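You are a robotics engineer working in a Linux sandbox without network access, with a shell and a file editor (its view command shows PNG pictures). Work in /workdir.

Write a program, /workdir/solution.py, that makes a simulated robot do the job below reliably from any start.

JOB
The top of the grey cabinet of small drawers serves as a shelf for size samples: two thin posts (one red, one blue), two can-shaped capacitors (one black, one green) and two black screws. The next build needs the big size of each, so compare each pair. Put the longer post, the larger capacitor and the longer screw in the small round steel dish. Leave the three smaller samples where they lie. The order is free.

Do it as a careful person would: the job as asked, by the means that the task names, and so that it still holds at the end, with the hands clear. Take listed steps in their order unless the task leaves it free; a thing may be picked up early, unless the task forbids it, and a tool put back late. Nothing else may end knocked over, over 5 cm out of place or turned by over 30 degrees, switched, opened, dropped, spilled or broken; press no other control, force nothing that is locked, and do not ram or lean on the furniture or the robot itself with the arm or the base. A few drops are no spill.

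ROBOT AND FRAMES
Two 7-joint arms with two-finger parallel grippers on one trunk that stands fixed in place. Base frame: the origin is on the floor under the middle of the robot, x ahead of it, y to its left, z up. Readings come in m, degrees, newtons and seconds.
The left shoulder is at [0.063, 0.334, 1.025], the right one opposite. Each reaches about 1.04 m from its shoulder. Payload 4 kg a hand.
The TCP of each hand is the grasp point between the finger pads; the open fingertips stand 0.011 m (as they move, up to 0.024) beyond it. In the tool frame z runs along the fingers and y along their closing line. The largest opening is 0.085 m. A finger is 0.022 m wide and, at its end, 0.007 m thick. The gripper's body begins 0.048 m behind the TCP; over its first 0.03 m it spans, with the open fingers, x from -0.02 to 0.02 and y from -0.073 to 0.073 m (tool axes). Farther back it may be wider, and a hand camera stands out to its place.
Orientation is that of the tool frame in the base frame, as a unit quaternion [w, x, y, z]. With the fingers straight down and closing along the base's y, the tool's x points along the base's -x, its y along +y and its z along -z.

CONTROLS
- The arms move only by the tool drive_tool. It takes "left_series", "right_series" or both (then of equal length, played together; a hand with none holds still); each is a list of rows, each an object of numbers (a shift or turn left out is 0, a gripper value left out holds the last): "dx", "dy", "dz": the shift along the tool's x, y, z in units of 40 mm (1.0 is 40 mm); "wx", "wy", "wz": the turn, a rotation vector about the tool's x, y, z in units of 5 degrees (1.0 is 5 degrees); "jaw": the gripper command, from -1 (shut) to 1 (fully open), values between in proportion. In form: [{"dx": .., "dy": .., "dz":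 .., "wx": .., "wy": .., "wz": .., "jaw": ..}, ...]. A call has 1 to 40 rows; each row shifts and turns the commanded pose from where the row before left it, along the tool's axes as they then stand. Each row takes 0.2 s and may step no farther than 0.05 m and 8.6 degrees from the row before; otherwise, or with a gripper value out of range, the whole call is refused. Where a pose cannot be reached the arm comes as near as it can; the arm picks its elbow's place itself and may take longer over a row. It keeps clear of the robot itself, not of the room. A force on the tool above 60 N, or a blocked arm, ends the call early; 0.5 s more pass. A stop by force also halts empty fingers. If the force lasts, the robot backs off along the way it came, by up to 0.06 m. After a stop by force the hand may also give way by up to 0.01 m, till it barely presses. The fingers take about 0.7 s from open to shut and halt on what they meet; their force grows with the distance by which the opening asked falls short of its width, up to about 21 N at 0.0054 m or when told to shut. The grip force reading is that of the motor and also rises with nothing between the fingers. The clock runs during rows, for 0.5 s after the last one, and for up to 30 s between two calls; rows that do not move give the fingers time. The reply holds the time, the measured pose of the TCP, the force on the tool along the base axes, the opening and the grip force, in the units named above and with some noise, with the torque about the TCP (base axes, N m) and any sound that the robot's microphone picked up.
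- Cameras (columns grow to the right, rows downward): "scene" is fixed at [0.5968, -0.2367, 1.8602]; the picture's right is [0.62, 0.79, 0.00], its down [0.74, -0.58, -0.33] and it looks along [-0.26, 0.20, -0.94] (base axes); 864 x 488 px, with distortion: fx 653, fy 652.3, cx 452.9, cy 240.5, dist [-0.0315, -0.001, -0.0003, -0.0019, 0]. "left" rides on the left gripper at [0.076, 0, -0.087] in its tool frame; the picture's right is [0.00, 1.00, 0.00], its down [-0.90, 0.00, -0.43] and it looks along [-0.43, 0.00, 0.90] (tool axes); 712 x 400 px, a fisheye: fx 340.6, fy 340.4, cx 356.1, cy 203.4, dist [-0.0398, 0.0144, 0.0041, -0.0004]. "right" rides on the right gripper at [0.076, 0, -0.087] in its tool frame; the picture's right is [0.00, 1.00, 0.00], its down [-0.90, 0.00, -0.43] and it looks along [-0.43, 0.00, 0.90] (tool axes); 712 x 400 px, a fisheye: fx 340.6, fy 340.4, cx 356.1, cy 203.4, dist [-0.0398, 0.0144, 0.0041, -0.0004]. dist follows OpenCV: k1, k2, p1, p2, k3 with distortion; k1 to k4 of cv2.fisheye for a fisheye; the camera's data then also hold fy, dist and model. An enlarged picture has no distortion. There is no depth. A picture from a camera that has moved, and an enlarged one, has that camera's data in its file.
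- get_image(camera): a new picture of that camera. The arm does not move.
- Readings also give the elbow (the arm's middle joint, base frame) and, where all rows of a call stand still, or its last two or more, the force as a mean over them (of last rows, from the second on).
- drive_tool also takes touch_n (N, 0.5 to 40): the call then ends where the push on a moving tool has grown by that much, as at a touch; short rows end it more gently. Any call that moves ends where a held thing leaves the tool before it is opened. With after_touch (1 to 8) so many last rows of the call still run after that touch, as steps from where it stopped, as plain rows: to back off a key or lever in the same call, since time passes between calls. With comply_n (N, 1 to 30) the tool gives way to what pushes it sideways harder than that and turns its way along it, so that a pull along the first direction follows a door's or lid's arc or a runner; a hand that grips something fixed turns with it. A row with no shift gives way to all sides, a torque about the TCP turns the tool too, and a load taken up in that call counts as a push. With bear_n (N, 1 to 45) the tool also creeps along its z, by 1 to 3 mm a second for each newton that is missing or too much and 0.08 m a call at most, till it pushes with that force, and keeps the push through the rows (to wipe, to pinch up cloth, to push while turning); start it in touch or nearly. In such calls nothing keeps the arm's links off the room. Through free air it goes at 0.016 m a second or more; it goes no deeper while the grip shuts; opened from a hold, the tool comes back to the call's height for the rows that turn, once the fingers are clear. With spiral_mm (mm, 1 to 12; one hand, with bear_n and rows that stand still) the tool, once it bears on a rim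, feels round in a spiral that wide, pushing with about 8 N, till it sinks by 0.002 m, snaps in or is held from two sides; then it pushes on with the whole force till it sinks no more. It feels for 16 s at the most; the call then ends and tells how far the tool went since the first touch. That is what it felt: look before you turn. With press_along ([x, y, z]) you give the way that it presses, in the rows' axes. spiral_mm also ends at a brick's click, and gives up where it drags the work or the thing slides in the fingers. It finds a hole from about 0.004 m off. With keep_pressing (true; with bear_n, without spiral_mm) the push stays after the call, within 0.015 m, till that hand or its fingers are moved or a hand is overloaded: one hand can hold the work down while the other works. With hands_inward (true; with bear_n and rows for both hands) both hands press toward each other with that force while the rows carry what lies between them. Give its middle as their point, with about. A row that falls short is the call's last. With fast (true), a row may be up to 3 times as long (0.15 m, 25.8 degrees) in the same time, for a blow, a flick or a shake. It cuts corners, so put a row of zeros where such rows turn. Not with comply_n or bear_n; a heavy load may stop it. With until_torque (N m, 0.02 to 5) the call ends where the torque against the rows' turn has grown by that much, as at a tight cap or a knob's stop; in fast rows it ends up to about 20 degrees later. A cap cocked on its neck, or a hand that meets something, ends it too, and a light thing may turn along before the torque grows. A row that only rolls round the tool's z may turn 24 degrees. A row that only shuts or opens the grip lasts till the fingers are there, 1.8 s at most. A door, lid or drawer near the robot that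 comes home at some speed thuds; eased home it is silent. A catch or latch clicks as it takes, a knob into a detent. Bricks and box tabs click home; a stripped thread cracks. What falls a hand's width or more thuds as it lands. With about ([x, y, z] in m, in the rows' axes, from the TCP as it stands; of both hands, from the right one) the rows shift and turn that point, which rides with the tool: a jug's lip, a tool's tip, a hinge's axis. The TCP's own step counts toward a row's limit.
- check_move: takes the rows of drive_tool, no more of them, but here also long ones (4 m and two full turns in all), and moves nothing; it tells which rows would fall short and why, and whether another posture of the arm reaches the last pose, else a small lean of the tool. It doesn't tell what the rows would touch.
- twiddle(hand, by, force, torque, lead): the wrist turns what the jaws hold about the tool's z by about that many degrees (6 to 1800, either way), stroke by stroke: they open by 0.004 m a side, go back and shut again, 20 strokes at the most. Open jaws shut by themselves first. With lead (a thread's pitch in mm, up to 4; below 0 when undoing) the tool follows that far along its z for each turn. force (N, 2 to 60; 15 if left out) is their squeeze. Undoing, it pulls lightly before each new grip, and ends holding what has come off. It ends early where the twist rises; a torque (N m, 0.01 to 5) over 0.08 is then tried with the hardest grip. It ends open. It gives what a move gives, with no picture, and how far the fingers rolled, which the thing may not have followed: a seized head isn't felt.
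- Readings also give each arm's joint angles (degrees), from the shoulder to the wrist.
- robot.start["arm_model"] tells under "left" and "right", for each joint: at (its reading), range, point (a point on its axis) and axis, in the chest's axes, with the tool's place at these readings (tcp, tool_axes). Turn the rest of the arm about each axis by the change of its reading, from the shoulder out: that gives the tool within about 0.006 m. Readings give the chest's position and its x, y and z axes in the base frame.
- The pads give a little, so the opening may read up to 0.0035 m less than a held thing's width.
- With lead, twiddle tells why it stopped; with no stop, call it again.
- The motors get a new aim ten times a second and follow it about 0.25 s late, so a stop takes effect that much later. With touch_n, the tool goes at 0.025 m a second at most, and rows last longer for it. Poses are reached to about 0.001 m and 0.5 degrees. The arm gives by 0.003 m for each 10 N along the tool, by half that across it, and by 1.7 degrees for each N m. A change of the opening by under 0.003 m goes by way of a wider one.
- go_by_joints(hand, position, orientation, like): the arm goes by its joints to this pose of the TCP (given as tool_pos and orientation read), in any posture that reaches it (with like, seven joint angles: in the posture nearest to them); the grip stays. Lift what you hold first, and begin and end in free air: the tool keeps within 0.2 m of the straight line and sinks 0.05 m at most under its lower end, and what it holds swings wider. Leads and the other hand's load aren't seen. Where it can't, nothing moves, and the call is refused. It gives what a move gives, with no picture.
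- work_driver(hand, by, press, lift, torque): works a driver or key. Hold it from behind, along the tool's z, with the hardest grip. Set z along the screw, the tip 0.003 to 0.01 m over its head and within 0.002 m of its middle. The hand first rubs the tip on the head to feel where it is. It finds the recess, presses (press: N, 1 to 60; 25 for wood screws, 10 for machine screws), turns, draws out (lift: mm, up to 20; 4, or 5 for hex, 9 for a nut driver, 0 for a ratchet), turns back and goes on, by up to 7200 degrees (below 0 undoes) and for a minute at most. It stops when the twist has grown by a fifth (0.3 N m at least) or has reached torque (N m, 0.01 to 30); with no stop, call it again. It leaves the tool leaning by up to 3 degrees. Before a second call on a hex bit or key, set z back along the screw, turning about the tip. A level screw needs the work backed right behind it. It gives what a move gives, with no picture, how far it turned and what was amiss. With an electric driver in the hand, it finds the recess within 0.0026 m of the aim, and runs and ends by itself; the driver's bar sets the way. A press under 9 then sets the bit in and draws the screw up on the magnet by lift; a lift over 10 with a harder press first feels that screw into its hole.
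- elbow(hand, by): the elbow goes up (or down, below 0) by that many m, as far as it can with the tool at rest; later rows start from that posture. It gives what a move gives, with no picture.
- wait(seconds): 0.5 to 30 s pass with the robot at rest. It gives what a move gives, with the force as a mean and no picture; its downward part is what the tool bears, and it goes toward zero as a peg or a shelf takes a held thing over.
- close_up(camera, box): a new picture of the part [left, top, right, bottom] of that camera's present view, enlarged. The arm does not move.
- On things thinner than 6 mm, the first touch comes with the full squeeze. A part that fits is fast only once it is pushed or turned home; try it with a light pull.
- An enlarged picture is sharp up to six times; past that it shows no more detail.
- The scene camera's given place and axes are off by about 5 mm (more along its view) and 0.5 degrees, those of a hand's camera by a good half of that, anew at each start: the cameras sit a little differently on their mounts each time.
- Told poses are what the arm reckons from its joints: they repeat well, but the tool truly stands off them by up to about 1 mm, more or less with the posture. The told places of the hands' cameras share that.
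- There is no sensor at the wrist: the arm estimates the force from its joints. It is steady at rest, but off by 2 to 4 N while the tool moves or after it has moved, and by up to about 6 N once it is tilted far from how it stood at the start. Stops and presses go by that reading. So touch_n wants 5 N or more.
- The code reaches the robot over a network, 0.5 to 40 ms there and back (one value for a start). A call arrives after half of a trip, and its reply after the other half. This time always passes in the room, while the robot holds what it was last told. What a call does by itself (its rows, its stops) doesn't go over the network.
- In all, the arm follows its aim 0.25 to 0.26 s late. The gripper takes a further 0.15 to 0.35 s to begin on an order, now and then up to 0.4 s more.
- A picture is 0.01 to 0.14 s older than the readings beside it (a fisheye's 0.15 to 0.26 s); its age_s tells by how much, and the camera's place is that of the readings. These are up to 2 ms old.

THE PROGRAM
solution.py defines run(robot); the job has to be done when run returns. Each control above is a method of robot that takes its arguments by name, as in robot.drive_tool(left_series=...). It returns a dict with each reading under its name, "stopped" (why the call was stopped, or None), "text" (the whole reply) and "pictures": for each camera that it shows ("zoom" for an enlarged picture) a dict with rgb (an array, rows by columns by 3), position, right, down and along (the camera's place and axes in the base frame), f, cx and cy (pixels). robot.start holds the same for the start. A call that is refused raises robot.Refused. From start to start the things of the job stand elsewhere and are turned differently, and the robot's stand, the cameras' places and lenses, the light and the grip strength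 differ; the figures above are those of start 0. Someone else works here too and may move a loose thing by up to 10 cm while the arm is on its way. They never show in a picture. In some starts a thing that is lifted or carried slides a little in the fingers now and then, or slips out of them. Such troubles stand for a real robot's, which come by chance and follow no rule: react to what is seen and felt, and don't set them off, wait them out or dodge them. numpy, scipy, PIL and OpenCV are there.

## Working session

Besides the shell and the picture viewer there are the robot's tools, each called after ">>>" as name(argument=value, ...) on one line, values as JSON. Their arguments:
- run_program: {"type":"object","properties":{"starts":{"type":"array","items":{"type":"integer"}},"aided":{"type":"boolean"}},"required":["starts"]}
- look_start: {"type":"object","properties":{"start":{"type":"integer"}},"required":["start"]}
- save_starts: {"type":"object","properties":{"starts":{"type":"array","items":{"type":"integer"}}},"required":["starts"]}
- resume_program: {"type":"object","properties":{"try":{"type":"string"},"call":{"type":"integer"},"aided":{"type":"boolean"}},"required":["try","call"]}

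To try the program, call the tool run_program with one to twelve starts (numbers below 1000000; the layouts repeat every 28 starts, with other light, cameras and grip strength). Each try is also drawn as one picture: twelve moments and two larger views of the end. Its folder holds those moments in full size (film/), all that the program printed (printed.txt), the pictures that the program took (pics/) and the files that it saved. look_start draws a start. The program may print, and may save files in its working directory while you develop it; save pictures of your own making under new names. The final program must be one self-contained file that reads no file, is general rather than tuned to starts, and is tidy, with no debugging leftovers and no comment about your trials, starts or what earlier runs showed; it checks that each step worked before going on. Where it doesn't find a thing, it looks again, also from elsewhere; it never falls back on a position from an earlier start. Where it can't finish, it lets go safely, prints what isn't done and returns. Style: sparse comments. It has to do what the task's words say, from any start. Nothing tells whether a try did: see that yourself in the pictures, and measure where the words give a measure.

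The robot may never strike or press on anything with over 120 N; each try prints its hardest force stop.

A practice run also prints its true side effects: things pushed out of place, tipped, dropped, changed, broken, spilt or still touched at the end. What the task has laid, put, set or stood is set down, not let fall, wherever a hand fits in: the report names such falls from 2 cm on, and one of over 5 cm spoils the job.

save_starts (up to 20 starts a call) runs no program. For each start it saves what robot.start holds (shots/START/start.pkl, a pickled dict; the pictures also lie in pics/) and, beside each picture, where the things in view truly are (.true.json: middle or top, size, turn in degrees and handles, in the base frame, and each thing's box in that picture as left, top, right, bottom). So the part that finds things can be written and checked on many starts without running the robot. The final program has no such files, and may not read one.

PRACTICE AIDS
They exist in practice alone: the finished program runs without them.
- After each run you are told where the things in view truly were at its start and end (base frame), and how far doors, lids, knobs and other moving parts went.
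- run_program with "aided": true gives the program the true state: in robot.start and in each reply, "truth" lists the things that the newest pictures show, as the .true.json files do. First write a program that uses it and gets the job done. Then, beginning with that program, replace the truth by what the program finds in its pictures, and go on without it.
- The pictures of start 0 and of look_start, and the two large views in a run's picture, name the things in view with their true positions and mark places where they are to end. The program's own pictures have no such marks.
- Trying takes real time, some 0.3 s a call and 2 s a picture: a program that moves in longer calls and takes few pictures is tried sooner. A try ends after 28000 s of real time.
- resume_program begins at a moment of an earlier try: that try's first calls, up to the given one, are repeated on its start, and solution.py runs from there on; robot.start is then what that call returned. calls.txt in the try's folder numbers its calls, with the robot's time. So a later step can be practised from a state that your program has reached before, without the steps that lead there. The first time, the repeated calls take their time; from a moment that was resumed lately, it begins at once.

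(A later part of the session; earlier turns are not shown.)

View /workdir/runs/015_start38/film.png

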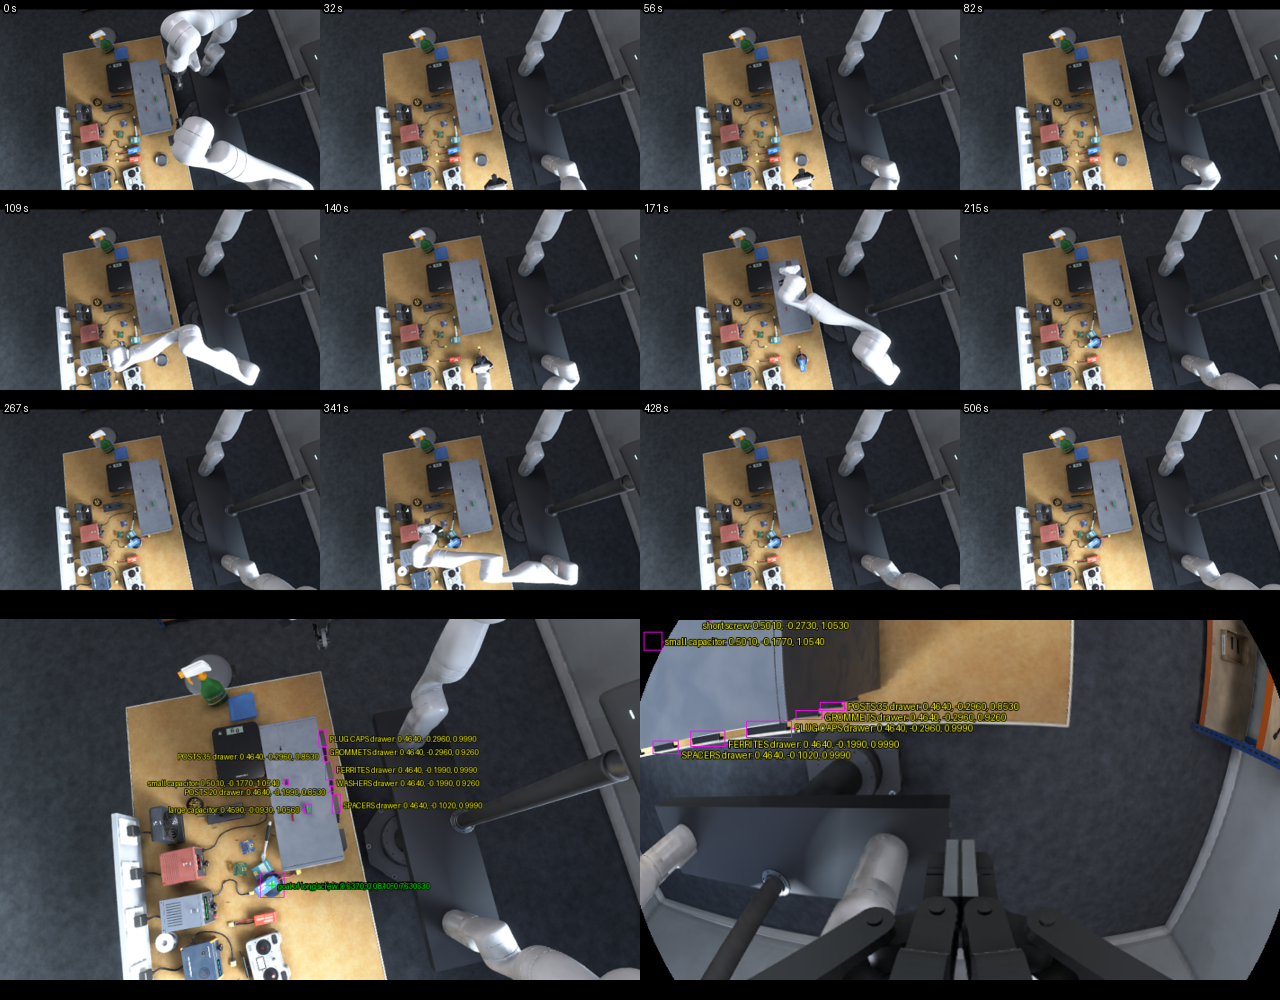

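```bash
cd /workdir && wc -l p*.py && cat p1_head.py p2_vision.py
```

```text
  175 p1_head.py
  307 p2_vision.py
  130 p3_arm.py
  483 p4_job.py
 1095 total
"""Put the bigger sample of each pair from the cabinet's top into the steel dish."""
from contextlib import suppress
from dataclasses import dataclass
from functools import cached_property
from itertools import combinations, product

import cv2
import numpy as np
from scipy.spatial.transform import Rotation

TIP = 0.0244        # shut fingertips beyond the TCP
STROKE = 0.085
PAD = 0.011         # half the width of a finger
FINGER = 0.007      # its thickness at the end
UP = np.array([0.0, 0.0, 1.0])
# Body, wrist and camera as balls (x, y, z, radius) in the tool's axes, from the shut fingertips.
BALLS = np.array([[0, 0, -0.135, 0.042], [0, 0, -0.18, 0.048], [0, 0, -0.24, 0.05], [0, 0, -0.31, 0.065],
                  [0.072, -0.012, -0.128, 0.028], [0.072, 0.012, -0.128, 0.028]])
# In the order of work: how far from the dish's middle each is laid, so that the fingers fit beside the others.
LANES = {'post': -0.012, 'screw': 0.012, 'capacitor': 0.0}


class Trouble(Exception):
    pass


# ---------------------------------------------------------------- geometry

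def heading(v):
    return np.degrees(np.arctan2(v[1], v[0]))


def unit(deg):
    return np.array([np.cos(np.radians(deg)), np.sin(np.radians(deg))])


def basis(deg):
    return np.array([unit(deg), unit(deg + 90)])


def wrap(deg, span=360.0):
    return (deg + span / 2) % span - span / 2


def apart(a, b):
    return np.linalg.norm(np.asarray(a)[..., :2] - np.asarray(b)[..., :2], axis=-1)


def square(xy, z, half):
    return np.array([[xy[0] + i * half, xy[1] + j * half, z] for i, j in product((-1, 0, 1), repeat=2)])


def box_distance(points, low, high):
    out = np.maximum(low - points, points - high)
    return np.linalg.norm(np.maximum(out, 0), axis=-1) + np.minimum(out.max(-1), 0)


def vertices(box):
    return np.array(list(product(*box.T)))


def tilt(lean):
    return Rotation.from_rotvec(np.radians([-lean[1], lean[0], 0.0])).as_matrix()


def axes(pose):
    """A pose is: fingertip x, y, z, heading of the camera's side, lean of the wrist toward x and y."""
    c, s = unit(pose[3])
    return tilt(pose[4:]) @ np.array([[c, s, 0], [s, -c, 0], [0, 0, -1.0]])


def lowest(pose):
    """The middle of the pads' lowest edge."""
    x = axes(pose)[:, 0]
    return pose[:3] - np.sign(x[2]) * PAD * x


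def shifted(pose, xy):
    return pose + [xy[0], xy[1], 0, 0, 0, 0]


def raised(pose, dz):
    return pose + [0, 0, dz, 0, 0, 0]


def at_height(pose, z):
    return raised(pose, z - pose[2])


def shortfall(gap):
    """How far the fingertips fall back as they open."""
    return 0.057 - np.sqrt(0.057**2 - (gap / 2 - 0.005)**2)


def hand_boxes(gap, inner=None):
    """Pads, fingers and links as (low, high) from the shut fingertips; with inner, all they sweep in closing to it."""
    g, i = gap / 2, (gap if inner is None else inner) / 2
    right = np.array([((-PAD, i, -0.04), (PAD, g + FINGER, 0)),
                      ((-0.007, i, -0.04), (0.007, g + 0.0135, -0.003)),
                      ((-0.011, i, -0.06), (0.011, g + 0.02, -0.03)),
                      ((-0.014, i, -0.09), (0.014, g + 0.045, -0.045)),
                      ((-0.02, 0.002, -0.11), (0.02, 0.073, -0.065))]) - [0, 0, shortfall(gap)]
    return np.concatenate([right, np.sort(right * [1, -1, 1], axis=1)])


def hand_balls(pose, gap):
    """The whole hand as balls in the base frame: middles and radii."""
    points = np.concatenate([BALLS[:, :3], *map(vertices, hand_boxes(gap))])
    return pose[:3] + points @ axes(pose).T, np.pad(BALLS[:, 3], (0, len(points) - len(BALLS)))


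@dataclass(eq=False)
class Sample:
    colour: str
    length: float
    width: float
    xy: np.ndarray
    angle: float
    place: str = 'shelf'
    name: str = 'sample'

    def spine(self):
        return self.xy + np.outer(np.linspace(-0.5, 0.5, 13) * (self.length - self.width / 2), unit(self.angle))

    def distance(self, xy):
        half = np.array([self.length, self.width]) / 2
        return box_distance((xy - self.xy) @ basis(self.angle).T, -half, half)


@dataclass
class Shelf:
    """The cabinet's top; its own axes run across and along it."""
    xy: np.ndarray
    half: np.ndarray
    angle: float
    z: float

    def local(self, xy):
        return (xy - self.xy) @ basis(self.angle).T

    def world(self, across, along):
        return self.xy + np.array([across, along]) @ basis(self.angle)

    def inset(self, xy):
        return -box_distance(self.local(xy), -self.half, self.half)

    def distance(self, points):
        p, half = np.column_stack([self.local(points[:, :2]), points[:, 2]]), self.half
        return box_distance(p, [-half[0] - 0.015, -half[1], 0.0], [*half, self.z])   # the handles stand out in front


@dataclass
class Dish:
    xy: np.ndarray
    radius: float
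    rim: float


@dataclass
class Grip:
    pose: np.ndarray
    lean: float
    width: float
    gap: float
    room: float = 0.0


@dataclass
class Load:
    """What a hand holds: the pose in which it was taken, and how far its middle lies ahead of the pads."""
    arm: object
    pose: np.ndarray
    ahead: float



# ---------------------------------------------------------------- vision

def project(pic, points):
    d = np.asarray(points, float) - pic['position']
    x, y, z = d @ pic['right'], d @ pic['down'], d @ pic['along']
    if pic.get('model') == 'fisheye':
        r = np.maximum(np.hypot(x, y), 1e-9)
        t = np.arctan2(r, z)
        gain = t * np.polyval([*pic['dist'][::-1], 1], t * t) / r
        x, y = x * gain, y * gain
    else:
        x, y = x / np.maximum(z, 1e-4), y / np.maximum(z, 1e-4)
        if pic.get('model') == 'radial':
            k1, k2, p1, p2, k3 = pic['dist']
            q = np.minimum(x * x + y * y, 2.0)
            gain = np.polyval([k3, k2, k1, 1], q)
            x, y = (x * gain + 2 * p1 * x * y + p2 * (q + 2 * x * x),
                    y * gain + 2 * p2 * x * y + p1 * (q + 2 * y * y))
    return np.stack([pic['cx'] + pic['f'] * x, pic['cy'] + pic.get('fy', pic['f']) * y], -1) - 0.5


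def resample(image, pixels, border=cv2.BORDER_REPLICATE):
    return cv2.remap(image, np.clip(pixels, -9, 9999).astype(np.float32), None, cv2.INTER_LINEAR, borderMode=border)


def ramp(x, low, high):
    return np.clip((x - low) / (high - low), 0, 1)


class TopView:
    """A picture laid out to scale on a level plane; columns run along x, rows along y."""

    def __init__(self, pic, xy, z, half, res):
        self.eye, self.z, self.res = pic['position'], z, res
        self.origin = np.asarray(xy[:2]) - half
        steps = np.arange(int(2 * half / res) + 1) * res
        self.grid = self.origin + np.stack(np.meshgrid(steps, steps), -1)
        pixels = project(pic, np.dstack([self.grid, np.full(self.grid.shape[:2], z)]))
        self.rgb = resample(cv2.GaussianBlur(pic['rgb'], (0, 0), 0.7), pixels)
        free = pic.get('free', np.full(pic['rgb'].shape[:2], 255, np.uint8))
        self.seen = resample(free, pixels, cv2.BORDER_CONSTANT) > 250
        self.log = np.log(self.rgb.astype(np.float32) + 10)

    def disc(self, diameter):
        n = int(diameter / self.res) | 1
        return cv2.getStructuringElement(cv2.MORPH_ELLIPSE, (n, n))

    def square(self, side):
        return np.ones([int(side / self.res) | 1] * 2, np.uint8)

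    def at(self, image, xy):
        return resample(image.astype(np.float32), (xy - self.origin) / self.res, cv2.BORDER_CONSTANT)

    def ray(self, xy):
        d = np.append(xy, self.z) - self.eye
        return self.eye, d / np.linalg.norm(d)

    def wood(self):
        """How much each pixel looks like the bench, which is yellow or glares white, from 0 to 1."""
        yellow = np.minimum(self.log[..., 0], self.log[..., 1] + 0.1) - self.log[..., 2]
        glare = cv2.morphologyEx(ramp(self.rgb[..., :2].min(-1), 215.0, 240.0), cv2.MORPH_OPEN, self.square(0.02))
        return ramp(cv2.GaussianBlur(yellow + 0.3 * glare, (0, 0), 1.0), -0.05, 0.35)

    @cached_property
    def tints(self):
        r, g, b = self.log.transpose(2, 0, 1)
        cast = cv2.morphologyEx(cv2.GaussianBlur(b - r, (0, 0), 1.5), cv2.MORPH_OPEN, self.square(0.014))
        vivid = ramp(np.ptp(self.rgb, axis=-1).astype(np.float32), 16, 32)
        return {'red': vivid * ramp(np.minimum(r - g - np.maximum(g - b, 0), r - b), 0.1, 0.35),
                'green': vivid * ramp(np.minimum(g - r - 0.15, g - b + 0.1), 0.08, 0.28),
                'blue': vivid * ramp(np.min([b - r - cast, b - r - 0.25, 1.5 * (b - g)], 0), 0.15, 0.4)}

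    def evidence(self, colour, widest=0.008):
        """How much each pixel looks like a sample of that colour, from 0 to 1."""
        light = self.log.max(-1)
        smooth = cv2.GaussianBlur(light, (0, 0), 1.5)
        if colour in self.tints:
            tint = self.tints[colour]
            glint = ramp(light - cv2.morphologyEx(smooth, cv2.MORPH_OPEN, self.square(0.007)), 0.25, 0.5)
            return np.maximum(tint, glint * cv2.dilate(tint, self.disc(0.005))) * self.seen
        tint = cv2.GaussianBlur(np.max(list(self.tints.values()), 0), (0, 0), 2.0)
        matt = cv2.morphologyEx(light, cv2.MORPH_OPEN, self.disc(0.0027))
        dark = (cv2.morphologyEx(smooth, cv2.MORPH_CLOSE, self.disc(widest)) - matt) * self.seen
        deepest = np.maximum(cv2.dilate(cv2.GaussianBlur(dark, (0, 0), 1.0), self.square(widest / 2)),
                             1.3 * cv2.dilate(tint, self.square(0.009)))
        return ramp(dark, 0.2, 0.4) * ramp(dark / np.maximum(deepest, 0.1), 0.45, 0.7) * ramp(-tint, -0.4, -0.1)


def meet(ray_a, ray_b):
    """Where two rays come nearest, and by how much they miss."""
    (p, u), (q, v) = ray_a, ray_b
    s, t = np.linalg.lstsq(np.column_stack([u, -v]), q - p, rcond=None)[0]
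    a, b = p + s * u, q + t * v
    return (a + b) / 2, np.linalg.norm(a - b) if min(s, t) > 0 and u @ v < 0.99 else np.inf


def blobs(view, mask, colour):
    count, labels, stats, _ = cv2.connectedComponentsWithStats(mask.astype(np.uint8))
    for k in range(1, count):
        if 1.5e-5 < stats[k, cv2.CC_STAT_AREA] * view.res**2 < 1e-3:
            points = view.grid[labels == k]
            angle = heading(np.linalg.eigh(np.cov(points.T))[1][:, 1])
            low, high = np.percentile(points @ basis(angle).T, [0.5, 99.5], axis=0)
            length = high[0] - low[0] + view.res
            yield Sample(colour, length, len(points) * view.res**2 / length, (low + high) / 2 @ basis(angle), angle)


def coloured_on_grey(view):
    for colour in ('red', 'green', 'blue'):
        for s in blobs(view, view.evidence(colour) > 0.4, colour):
            ring = s.xy + (s.length / 2 + 0.008) * unit(np.arange(0, 360, 10)).T[None]
            around = view.at(view.log, ring)[0]
            around = around[view.at(view.seen, ring)[0] > 0.9]
            if s.length < 0.06 and len(around) > 18:
                middle = np.median(around, 0)
                if -0.15 < middle[2] - middle[0] < 0.7 and np.mean(np.abs(around - middle).max(1) < 0.2) > 0.7:
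                    yield s


def locate_samples(pics, bench):
    """A point among the coloured samples, by crossing the views; None if no two agree."""
    views = [TopView(pic, (0.55, 0.0), bench + 0.25, 0.6, 0.0012) for pic in pics]
    rays = [(s.colour, view.ray(s.xy)) for view in views for s in coloured_on_grey(view)]
    found = [meet(a, b) for (c, a), (d, b) in combinations(rays, 2) if c == d]
    found = [p for p, miss in found if miss < 0.025 and p[2] > bench + 0.08]
    groups = [[q for q in found if abs(q[2] - p[2]) < 0.025 and apart(p, q) < 0.35] for p in found]
    return np.median(max(groups, key=len), 0) if groups else None


def outline(pic, seed, z):
    """The rectangle of the even surface round the seed; None if its four sides do not show."""
    view = TopView(pic, seed, z, 0.36, 0.001)
    even = np.log(cv2.medianBlur(view.rgb, 35).astype(np.float32) + 10)
    ways, radii = unit(np.arange(0, 360, 0.5)).T, np.arange(0.02, 0.36, 0.001)
    fan = seed[:2] + ways[:, None] * radii[:, None]
    rays = view.at(even, fan)
    jump = np.abs(rays[:, 4:] - rays[:, :-4]).max(-1)
    first = np.minimum((jump > 0.09).argmax(1), jump.shape[1] - 8)
    hit = first + np.array([row[k:k + 8].argmax() for row, k in zip(jump, first)]) + 2
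    points = (ways * radii[hit, None])[(first > 0) & (view.at(view.seen, fan)[np.arange(len(hit)), hit + 1] > 0.9)]
    fits = []
    for angle in np.arange(-45, 45, 0.5):
        sides, counts = [], []
        for d in (points @ np.vstack([basis(angle), -basis(angle)]).T).T:
            votes = np.convolve(np.histogram(d, 360, (0, 0.36))[0], [1, 2, 2, 2, 1], 'same') / 2
            sides.append((votes.argmax() + 0.5) / 1000)
            counts.append(votes.max())
        fits.append((sum(counts), min(counts), angle, np.array(sides)))
    _, weakest, angle, sides = max(fits, key=lambda fit: fit[0])
    half = (sides[:2] + sides[2:]) / 2
    if weakest < 12 or not 0.04 < half[0] < half[1]:
        return None
    return Shelf(seed[:2] + (sides[:2] - sides[2:]) / 2 @ basis(angle), half, angle, z)


def measure_pairs(view, shelf):
    """The posts, screws and capacitors, each pair as (smaller, bigger); None unless all six show."""
    inside = shelf.inset(view.grid) > 0.009
    masks = {c: (view.evidence(c) > 0.4) & inside for c in ('red', 'green', 'blue')}
    coloured = cv2.dilate(np.any(list(masks.values()), 0).astype(np.uint8), view.disc(0.008)) > 0
    masks['black'] = (view.evidence('black', 0.016) > 0.5) & inside & ~coloured
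    found = {}
    for colour, mask in masks.items():
        mask = cv2.morphologyEx(mask.astype(np.uint8), cv2.MORPH_CLOSE, view.disc(0.0045))
        found[colour] = [s for s in blobs(view, mask, colour) if s.width > 0.002 and s.length > 0.006]
    shadows = [s for s in found['black'] if any(c.distance(s.xy) < 0.009 for c in found['green'])]
    if len(found['black']) > 3:
        found['black'] = [s for s in found['black'] if s not in shadows]
    if [len(found[c]) for c in masks] != [1, 1, 1, 3]:
        return None
    black = sorted(found['black'], key=lambda s: s.width)
    pairs = {'post': found['red'] + found['blue'], 'screw': black[:2], 'capacitor': black[2:] + found['green']}
    return {name: sorted(pair, key=lambda s: s.length * (s.width**2 if name == 'capacitor' else 1))
            for name, pair in pairs.items()}


def find_sample(view, sample, allowed=True):
    """Middle and angle of a bar of the sample's colour and size; None if there is none."""
    mark = (view.evidence(sample.colour, sample.width + 0.006) * allowed).astype(np.float32)
    half = np.array([sample.length, sample.width]) / 2
    n = int((half[0] + 0.006) / view.res)
    cells = np.stack(np.meshgrid(*[np.arange(-n, n + 1) * view.res] * 2), -1)
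    angles, scores = np.arange(0, 180, 7.5), []
    for angle in angles:
        out = box_distance(cells @ basis(angle).T, -half, half)
        body, ring = out < 0, (out > 0.001) & (out < 0.004)
        scores.append(cv2.filter2D(mark, -1, body / body.sum() - ring / ring.sum()))
    score, best = np.max(scores, 0), np.argmax(scores, 0)
    for _ in range(8):
        peak = np.unravel_index(score.argmax(), score.shape)
        if score[peak] < 0.4:
            break
        fit = fit_bar(view, mark, view.grid[peak], angles[best[peak]], half)
        if fit:
            return fit
        score[apart(view.grid, view.grid[peak]) < half[0]] = 0
    return None


def fit_bar(view, mark, xy, angle, half):
    u = np.arange(-half[0] - 0.012, half[0] + 0.012, 0.00025)
    v = np.arange(-half[1] - 0.0015, half[1] + 0.0016, 0.00025)
    cells = np.stack(np.meshgrid(u, v), -1)
    for _ in range(3):
        patch = view.at(mark, xy + cells @ basis(angle))
        solid = (patch.sum(0) * 0.00025 > 0.6 * half[1]).astype(np.uint8)[None]
        runs = cv2.connectedComponents(cv2.morphologyEx(solid, cv2.MORPH_CLOSE, np.ones((1, 17))))[1][0]
        if not runs.any():
            return None
        run = runs == np.bincount(runs)[1:].argmax() + 1
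        if run.sum() < 12:
            return None
        weight = patch[:, run].sum(0) + 1e-6
        slope, offset = np.polyfit(u[run], v @ patch[:, run] / weight, 1, w=np.sqrt(weight))
        middle = u[run].mean()
        xy = xy + np.array([middle, offset + slope * middle]) @ basis(angle)
        angle += np.degrees(np.arctan(slope))
    length, slant = np.ptp(u[run]), apart(xy, view.eye) / (view.eye[2] - view.z)
    ends = xy + np.outer((-1, 1), unit(angle)) * (length / 2 + 0.0015)
    fits = abs(length - 2 * half[0]) < 0.0025 + 0.25 * half[0] + slant * half[1]
    return (xy, angle) if fits and view.at(view.seen, ends[None]).min() > 0.5 else None


def find_circles(view, radii, count=1):
    """Round, colourless things on the wooden bench, as (middle, radius, share of the rim that fits)."""
    wood = view.wood()
    skip = max(1, int(0.002 / view.res))
    grid, coarse, seen = (a[::skip, ::skip].astype(np.float32) for a in (view.grid, wood, view.seen))
    n = int((max(radii) + 0.006) / (skip * view.res))
    r = np.hypot(*np.meshgrid(*[np.arange(-n, n + 1) * skip * view.res] * 2))

    def mean(ring):
        share, total = (cv2.filter2D(a, -1, ring / ring.sum(), borderType=cv2.BORDER_CONSTANT)
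                        for a in (seen, coarse * seen))
        return total / np.maximum(share, 0.05), share

    scores = []
    for radius in radii:
        (outer, share), (inner, _) = mean(np.abs(r - radius - 0.004) < 0.002), mean(np.abs(r - radius + 0.005) < 0.003)
        scores.append((outer - inner) * ramp(share, 0.15, 0.3))
    score, best = np.max(scores, 0), np.argmax(scores, 0)
    found = []
    for _ in range(count + 3):
        peak = np.unravel_index(score.argmax(), score.shape)
        if score[peak] < 0.35 or len(found) == count:
            break
        found += fit_circle(view, wood, grid[peak], radii[best[peak]])
        score[apart(grid, grid[peak]) < max(radii)] = 0
    return found


def fit_circle(view, wood, xy, radius):
    ways, steps = unit(np.arange(0, 360, 3)).T, np.arange(-0.007, 0.007, 0.00025)
    fan = xy + ways[:, None] * (radius + steps)[:, None]
    whole = view.at(view.seen, fan).min(1) > 0.9
    rise = np.maximum(np.diff(view.at(wood, fan)), 0)
    edge = whole & (rise.sum(1) > 0.35)
    if edge.sum() < 30:
        return []
    points = xy + ways[edge] * (radius + rise[edge]**2 @ steps[1:] / (rise[edge]**2).sum(1))[:, None]
    for scale in (0.003, 0.002, 0.001, 0.001, 0.001, 0.001):
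        d = apart(points, xy)
        weight = 1 / (1 + ((d - radius) / scale)**2)
        slopes = np.column_stack([(points - xy) / d[:, None], np.ones(len(d))])
        step = np.linalg.lstsq(slopes * weight[:, None], (d - radius) * weight, rcond=None)[0]
        xy, radius = xy + step[:2], radius + step[2]
    share = np.sum(np.abs(apart(points, xy) - radius) < 0.0007 + view.res) / whole.sum()
    return [(xy, radius, share)] if share > 0.6 else []


def locate_dish(views):
    """The dish, by crossing the views; None if no two agree."""
    sightings = [(view.ray(xy), radius / (view.eye[2] - view.z), share) for view in views
                 for xy, radius, share in find_circles(view, np.arange(0.03, 0.052, 0.003), 3)]
    found = []
    for (a, size_a, share_a), (b, size_b, share_b) in combinations(sightings, 2):
        point, miss = meet(a, b)
        radii = size_a * (a[0][2] - point[2]), size_b * (b[0][2] - point[2])
        if miss < 0.03 and abs(radii[0] - radii[1]) < 0.004 and abs(point[2] - views[0].z) < 0.15:
            found.append((share_a + share_b - 10 * miss, Dish(point[:2], np.mean(radii), point[2])))
    return max(found, key=lambda f: f[0])[1] if found else None


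def fingertip_offset(pic, tip, tool):
    """Where the shut fingertips show less where they should, in the tool's axes; None if unclear."""
    res, middle, half, seam = 0.0001, 220, 57, 7
    steps = np.arange(-middle, middle) * res
    face = tip + PAD * tool[:, 0] + steps[None, :, None] * tool[:, 1] + steps[:, None, None] * tool[:, 2]
    light = np.log(resample(cv2.GaussianBlur(pic['rgb'], (0, 0), 1.2), project(pic, face)).astype(np.float32) + 10)
    across, along = (cv2.Sobel(light, cv2.CV_32F, *order) / 8 for order in ((1, 0), (0, 1)))
    sides = cv2.blur(np.minimum(np.abs(cv2.blur(across, (1, 30))).max(-1), 0.03), (5, 100))
    end = cv2.blur(np.minimum(np.abs(cv2.blur(along, (30, 1))).max(-1), 0.03), (2 * half, 5))
    at = middle + np.arange(-105, 106)
    scores = end[np.ix_(at, at)] + sum(sides[np.ix_(at - 55, at + y)] for y in (-half, -seam, seam, half)) / 2
    row, column = np.unravel_index(scores.argmax(), scores.shape)
    offset = np.array([0, steps[at[column]], steps[at[row]]])
    sight = tool.T @ (face[middle, middle] - pic['position'])
    return offset - sight * (offset @ sight) / (sight @ sight) if scores.max() > 0.025 else None


def free_of_hand(pic, tip, tool, gap):
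    free = np.full(pic['rgb'].shape[:2], 255, np.uint8)
    for box in hand_boxes(gap):
        pixels = project(pic, tip + vertices(box + [[-0.001], [0.001]]) @ tool.T)
        cv2.fillConvexPoly(free, cv2.convexHull(np.clip(pixels, -9999, 9999).astype(np.int32)), 0)
    return free
```

```bash
cd /workdir && cat p3_arm.py
```

```text
# ---------------------------------------------------------------- arms

class Arm:
    def __init__(self, robot, side):
        self.robot, self.side = robot, side
        start = robot.start
        model = start['arm_model'][side]
        joints = np.array(model['point'])
        self.shoulder = np.array(start['chest position']) + joints[1] @ np.array(start['chest axes'])
        self.upper = np.linalg.norm(joints[3] - joints[1])
        self.fore = np.linalg.norm(joints[5] - joints[3])
        self.hand = np.linalg.norm(model['tcp'] - joints[5]) + TIP
        self.tangled = False
        self.read(start)
        self.home, self.posture = self.at, [float(v) for v in start[side + '_joint angles']]
        self.lens = start['pictures'][side]
        self.mount = {k: self.axes.T @ self.lens[k] for k in ('right', 'down', 'along')}
        self.eye = self.axes.T @ (self.lens['position'] - self.at[:3])
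        self.offset = None

    def read(self, reply):
        w, x, y, z = reply[self.side + '_orientation']
        self.axes = Rotation.from_quat([x, y, z, w]).as_matrix()
        back = -self.axes[:, 2]
        lean = unit(heading(back)) * np.degrees(np.arccos(np.clip(back[2], -1, 1)))
        tip = reply[self.side + '_tool_pos'] - TIP * back
        self.at = self.unwound(np.array([*tip, heading(tilt(lean).T @ self.axes[:, 0]), *lean]))
        self.gap = reply[self.side + '_grip_width']
        self.tangled |= abs(reply[self.side + '_joint angles'][2]) > 80

    @property
    def holding(self):
        return self.gap > 0.0012

    def twist(self, pose):
        return wrap(pose[3] - heading(pose[:2] - self.shoulder[:2]))

    def unwound(self, pose):
        return np.array([*pose[:3], heading(pose[:2] - self.shoulder[:2]) + self.twist(pose), *pose[4:]])

    def stance(self, xy, z, yaw, lean):
        """The pose with the lowest edge of the pads at (xy, z); with a positive lean the camera is on top."""
        pose = np.array([xy[0], xy[1], z, yaw, *(-unit(yaw) * lean)])
        pose[:3] += np.sign(lean) * PAD * axes(pose)[:, 0]
        return self.unwound(pose)

    def reaches(self, pose):
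        """Whether the pose lies within the joints' ranges with the elbow up."""
        z = axes(pose)[:, 2]
        span = pose[:3] - self.hand * z - self.shoulder
        d = np.linalg.norm(span)
        if not 0.31 < d < self.upper + self.fore - 0.012 or abs(self.twist(pose)) > 140:
            return False
        along = (self.upper**2 - self.fore**2 + d * d) / (2 * d)
        side = UP - span * span[2] / d**2
        elbow = span / d * along + side / np.linalg.norm(side) * np.sqrt(self.upper**2 - along**2)
        return (span - elbow) @ z / self.fore > np.cos(np.radians(112))

    def drawn_in(self, pose):
        """The pose, moved toward the shoulder if that brings it within reach."""
        way = unit(heading(self.shoulder - pose[:3]))
        return next(filter(self.reaches, (shifted(pose, d * way) for d in np.arange(0, 0.15, 0.01))), pose)

    def move(self, *way, step=0.035, gap=None, **options):
        """Go through the poses in straight lines; returns why it was stopped, if it was."""
        rows, here, held = [], self.at, self.holding
        for goal in way:
            n = int(max(np.linalg.norm(goal[:3] - here[:3]) / step, np.linalg.norm(goal[3:] - here[3:]) / 7)) + 1
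            line = np.linspace(here, goal, n + 1)
            for a, b in zip(line, line[1:]):
                old, new = axes(a), axes(b)
                shift = old.T @ (b[:3] - a[:3] - TIP * (new[:, 2] - old[:, 2])) / 0.04
                turn = Rotation.from_matrix(old.T @ new).as_rotvec(degrees=True) / 5
                rows.append(dict(zip(('dx', 'dy', 'dz', 'wx', 'wy', 'wz'), map(float, (*shift, *turn)))))
            here = goal
        if gap is not None:
            rows = rows or [{}]
            rows[0]['jaw'] = float(np.clip(2 * gap / STROKE - 1, -1, 1))
        if way:
            rows += [{}, {}]
        for k in range(0, len(rows), 40):
            reply = self.robot.drive_tool(**{self.side + '_series': rows[k:k + 40]}, **options)
            self.read(reply)
            if 'out of reach' in reply['text']:
                self.tangled = True
                raise Trouble(f'the {self.side} arm fell short of its aim')
            if reply['stopped'] and 'left the tool' in reply['stopped'] and not held:   # late word of an earlier loss
                return self.move(*way, step=step, gap=gap, **options)
            if reply['stopped']:
                return reply['stopped']
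        return None

    def swing(self, pose):
        """Go by the joints, in free air, into the posture most like that of the start."""
        tool = axes(pose)
        x, y, z, w = map(float, Rotation.from_matrix(tool).as_quat())
        self.tangled = False
        self.read(self.robot.go_by_joints(hand=self.side, position=(pose[:3] - TIP * tool[:, 2]).tolist(),
                                          orientation=[w, x, y, z], like=self.posture))

    def rise(self, dz):
        return self.move(raised(self.at, dz), step=0.01)

    def feel(self, pose):
        """Creep toward the pose; whether something was touched on the way."""
        return bool(self.move(pose, step=0.002, touch_n=5))

    def look(self, points):
        """An enlarged picture of the points, with the hand's own outline marked."""
        camera = dict(self.lens, position=self.at[:3] + self.axes @ self.eye,
                      **{k: self.axes @ v for k, v in self.mount.items()})
        pixels, size = project(camera, points), np.array(self.lens['rgb'].shape[1::-1])
        low = np.clip(pixels.min(0), 0, size - 60)
        box = [int(v) for v in (*low, *np.clip(pixels.max(0), low + 60, size))]
        pic = dict(self.robot.close_up(camera=self.side, box=box)['pictures']['zoom'])
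        if self.offset is not None:
            pic['position'] = pic['position'] - self.axes @ self.offset
        pic['free'] = free_of_hand(pic, self.at[:3], self.axes, self.gap)
        return pic

    def view(self, xy, z, half):
        return TopView(self.look(square(xy, z, half)), xy, z, half, 0.0003 if half < 0.08 else 0.0004)

    def calibrate(self):
        """Correct the hand camera's place by the shut fingertips."""
        if self.offset is None and not self.holding:
            pic = self.look(self.at[:3] + vertices(np.array([[0.0, -0.022, -0.025], [PAD, 0.022, 0.025]])) @ self.axes.T)
            self.offset = fingertip_offset(pic, self.at[:3], self.axes)
```

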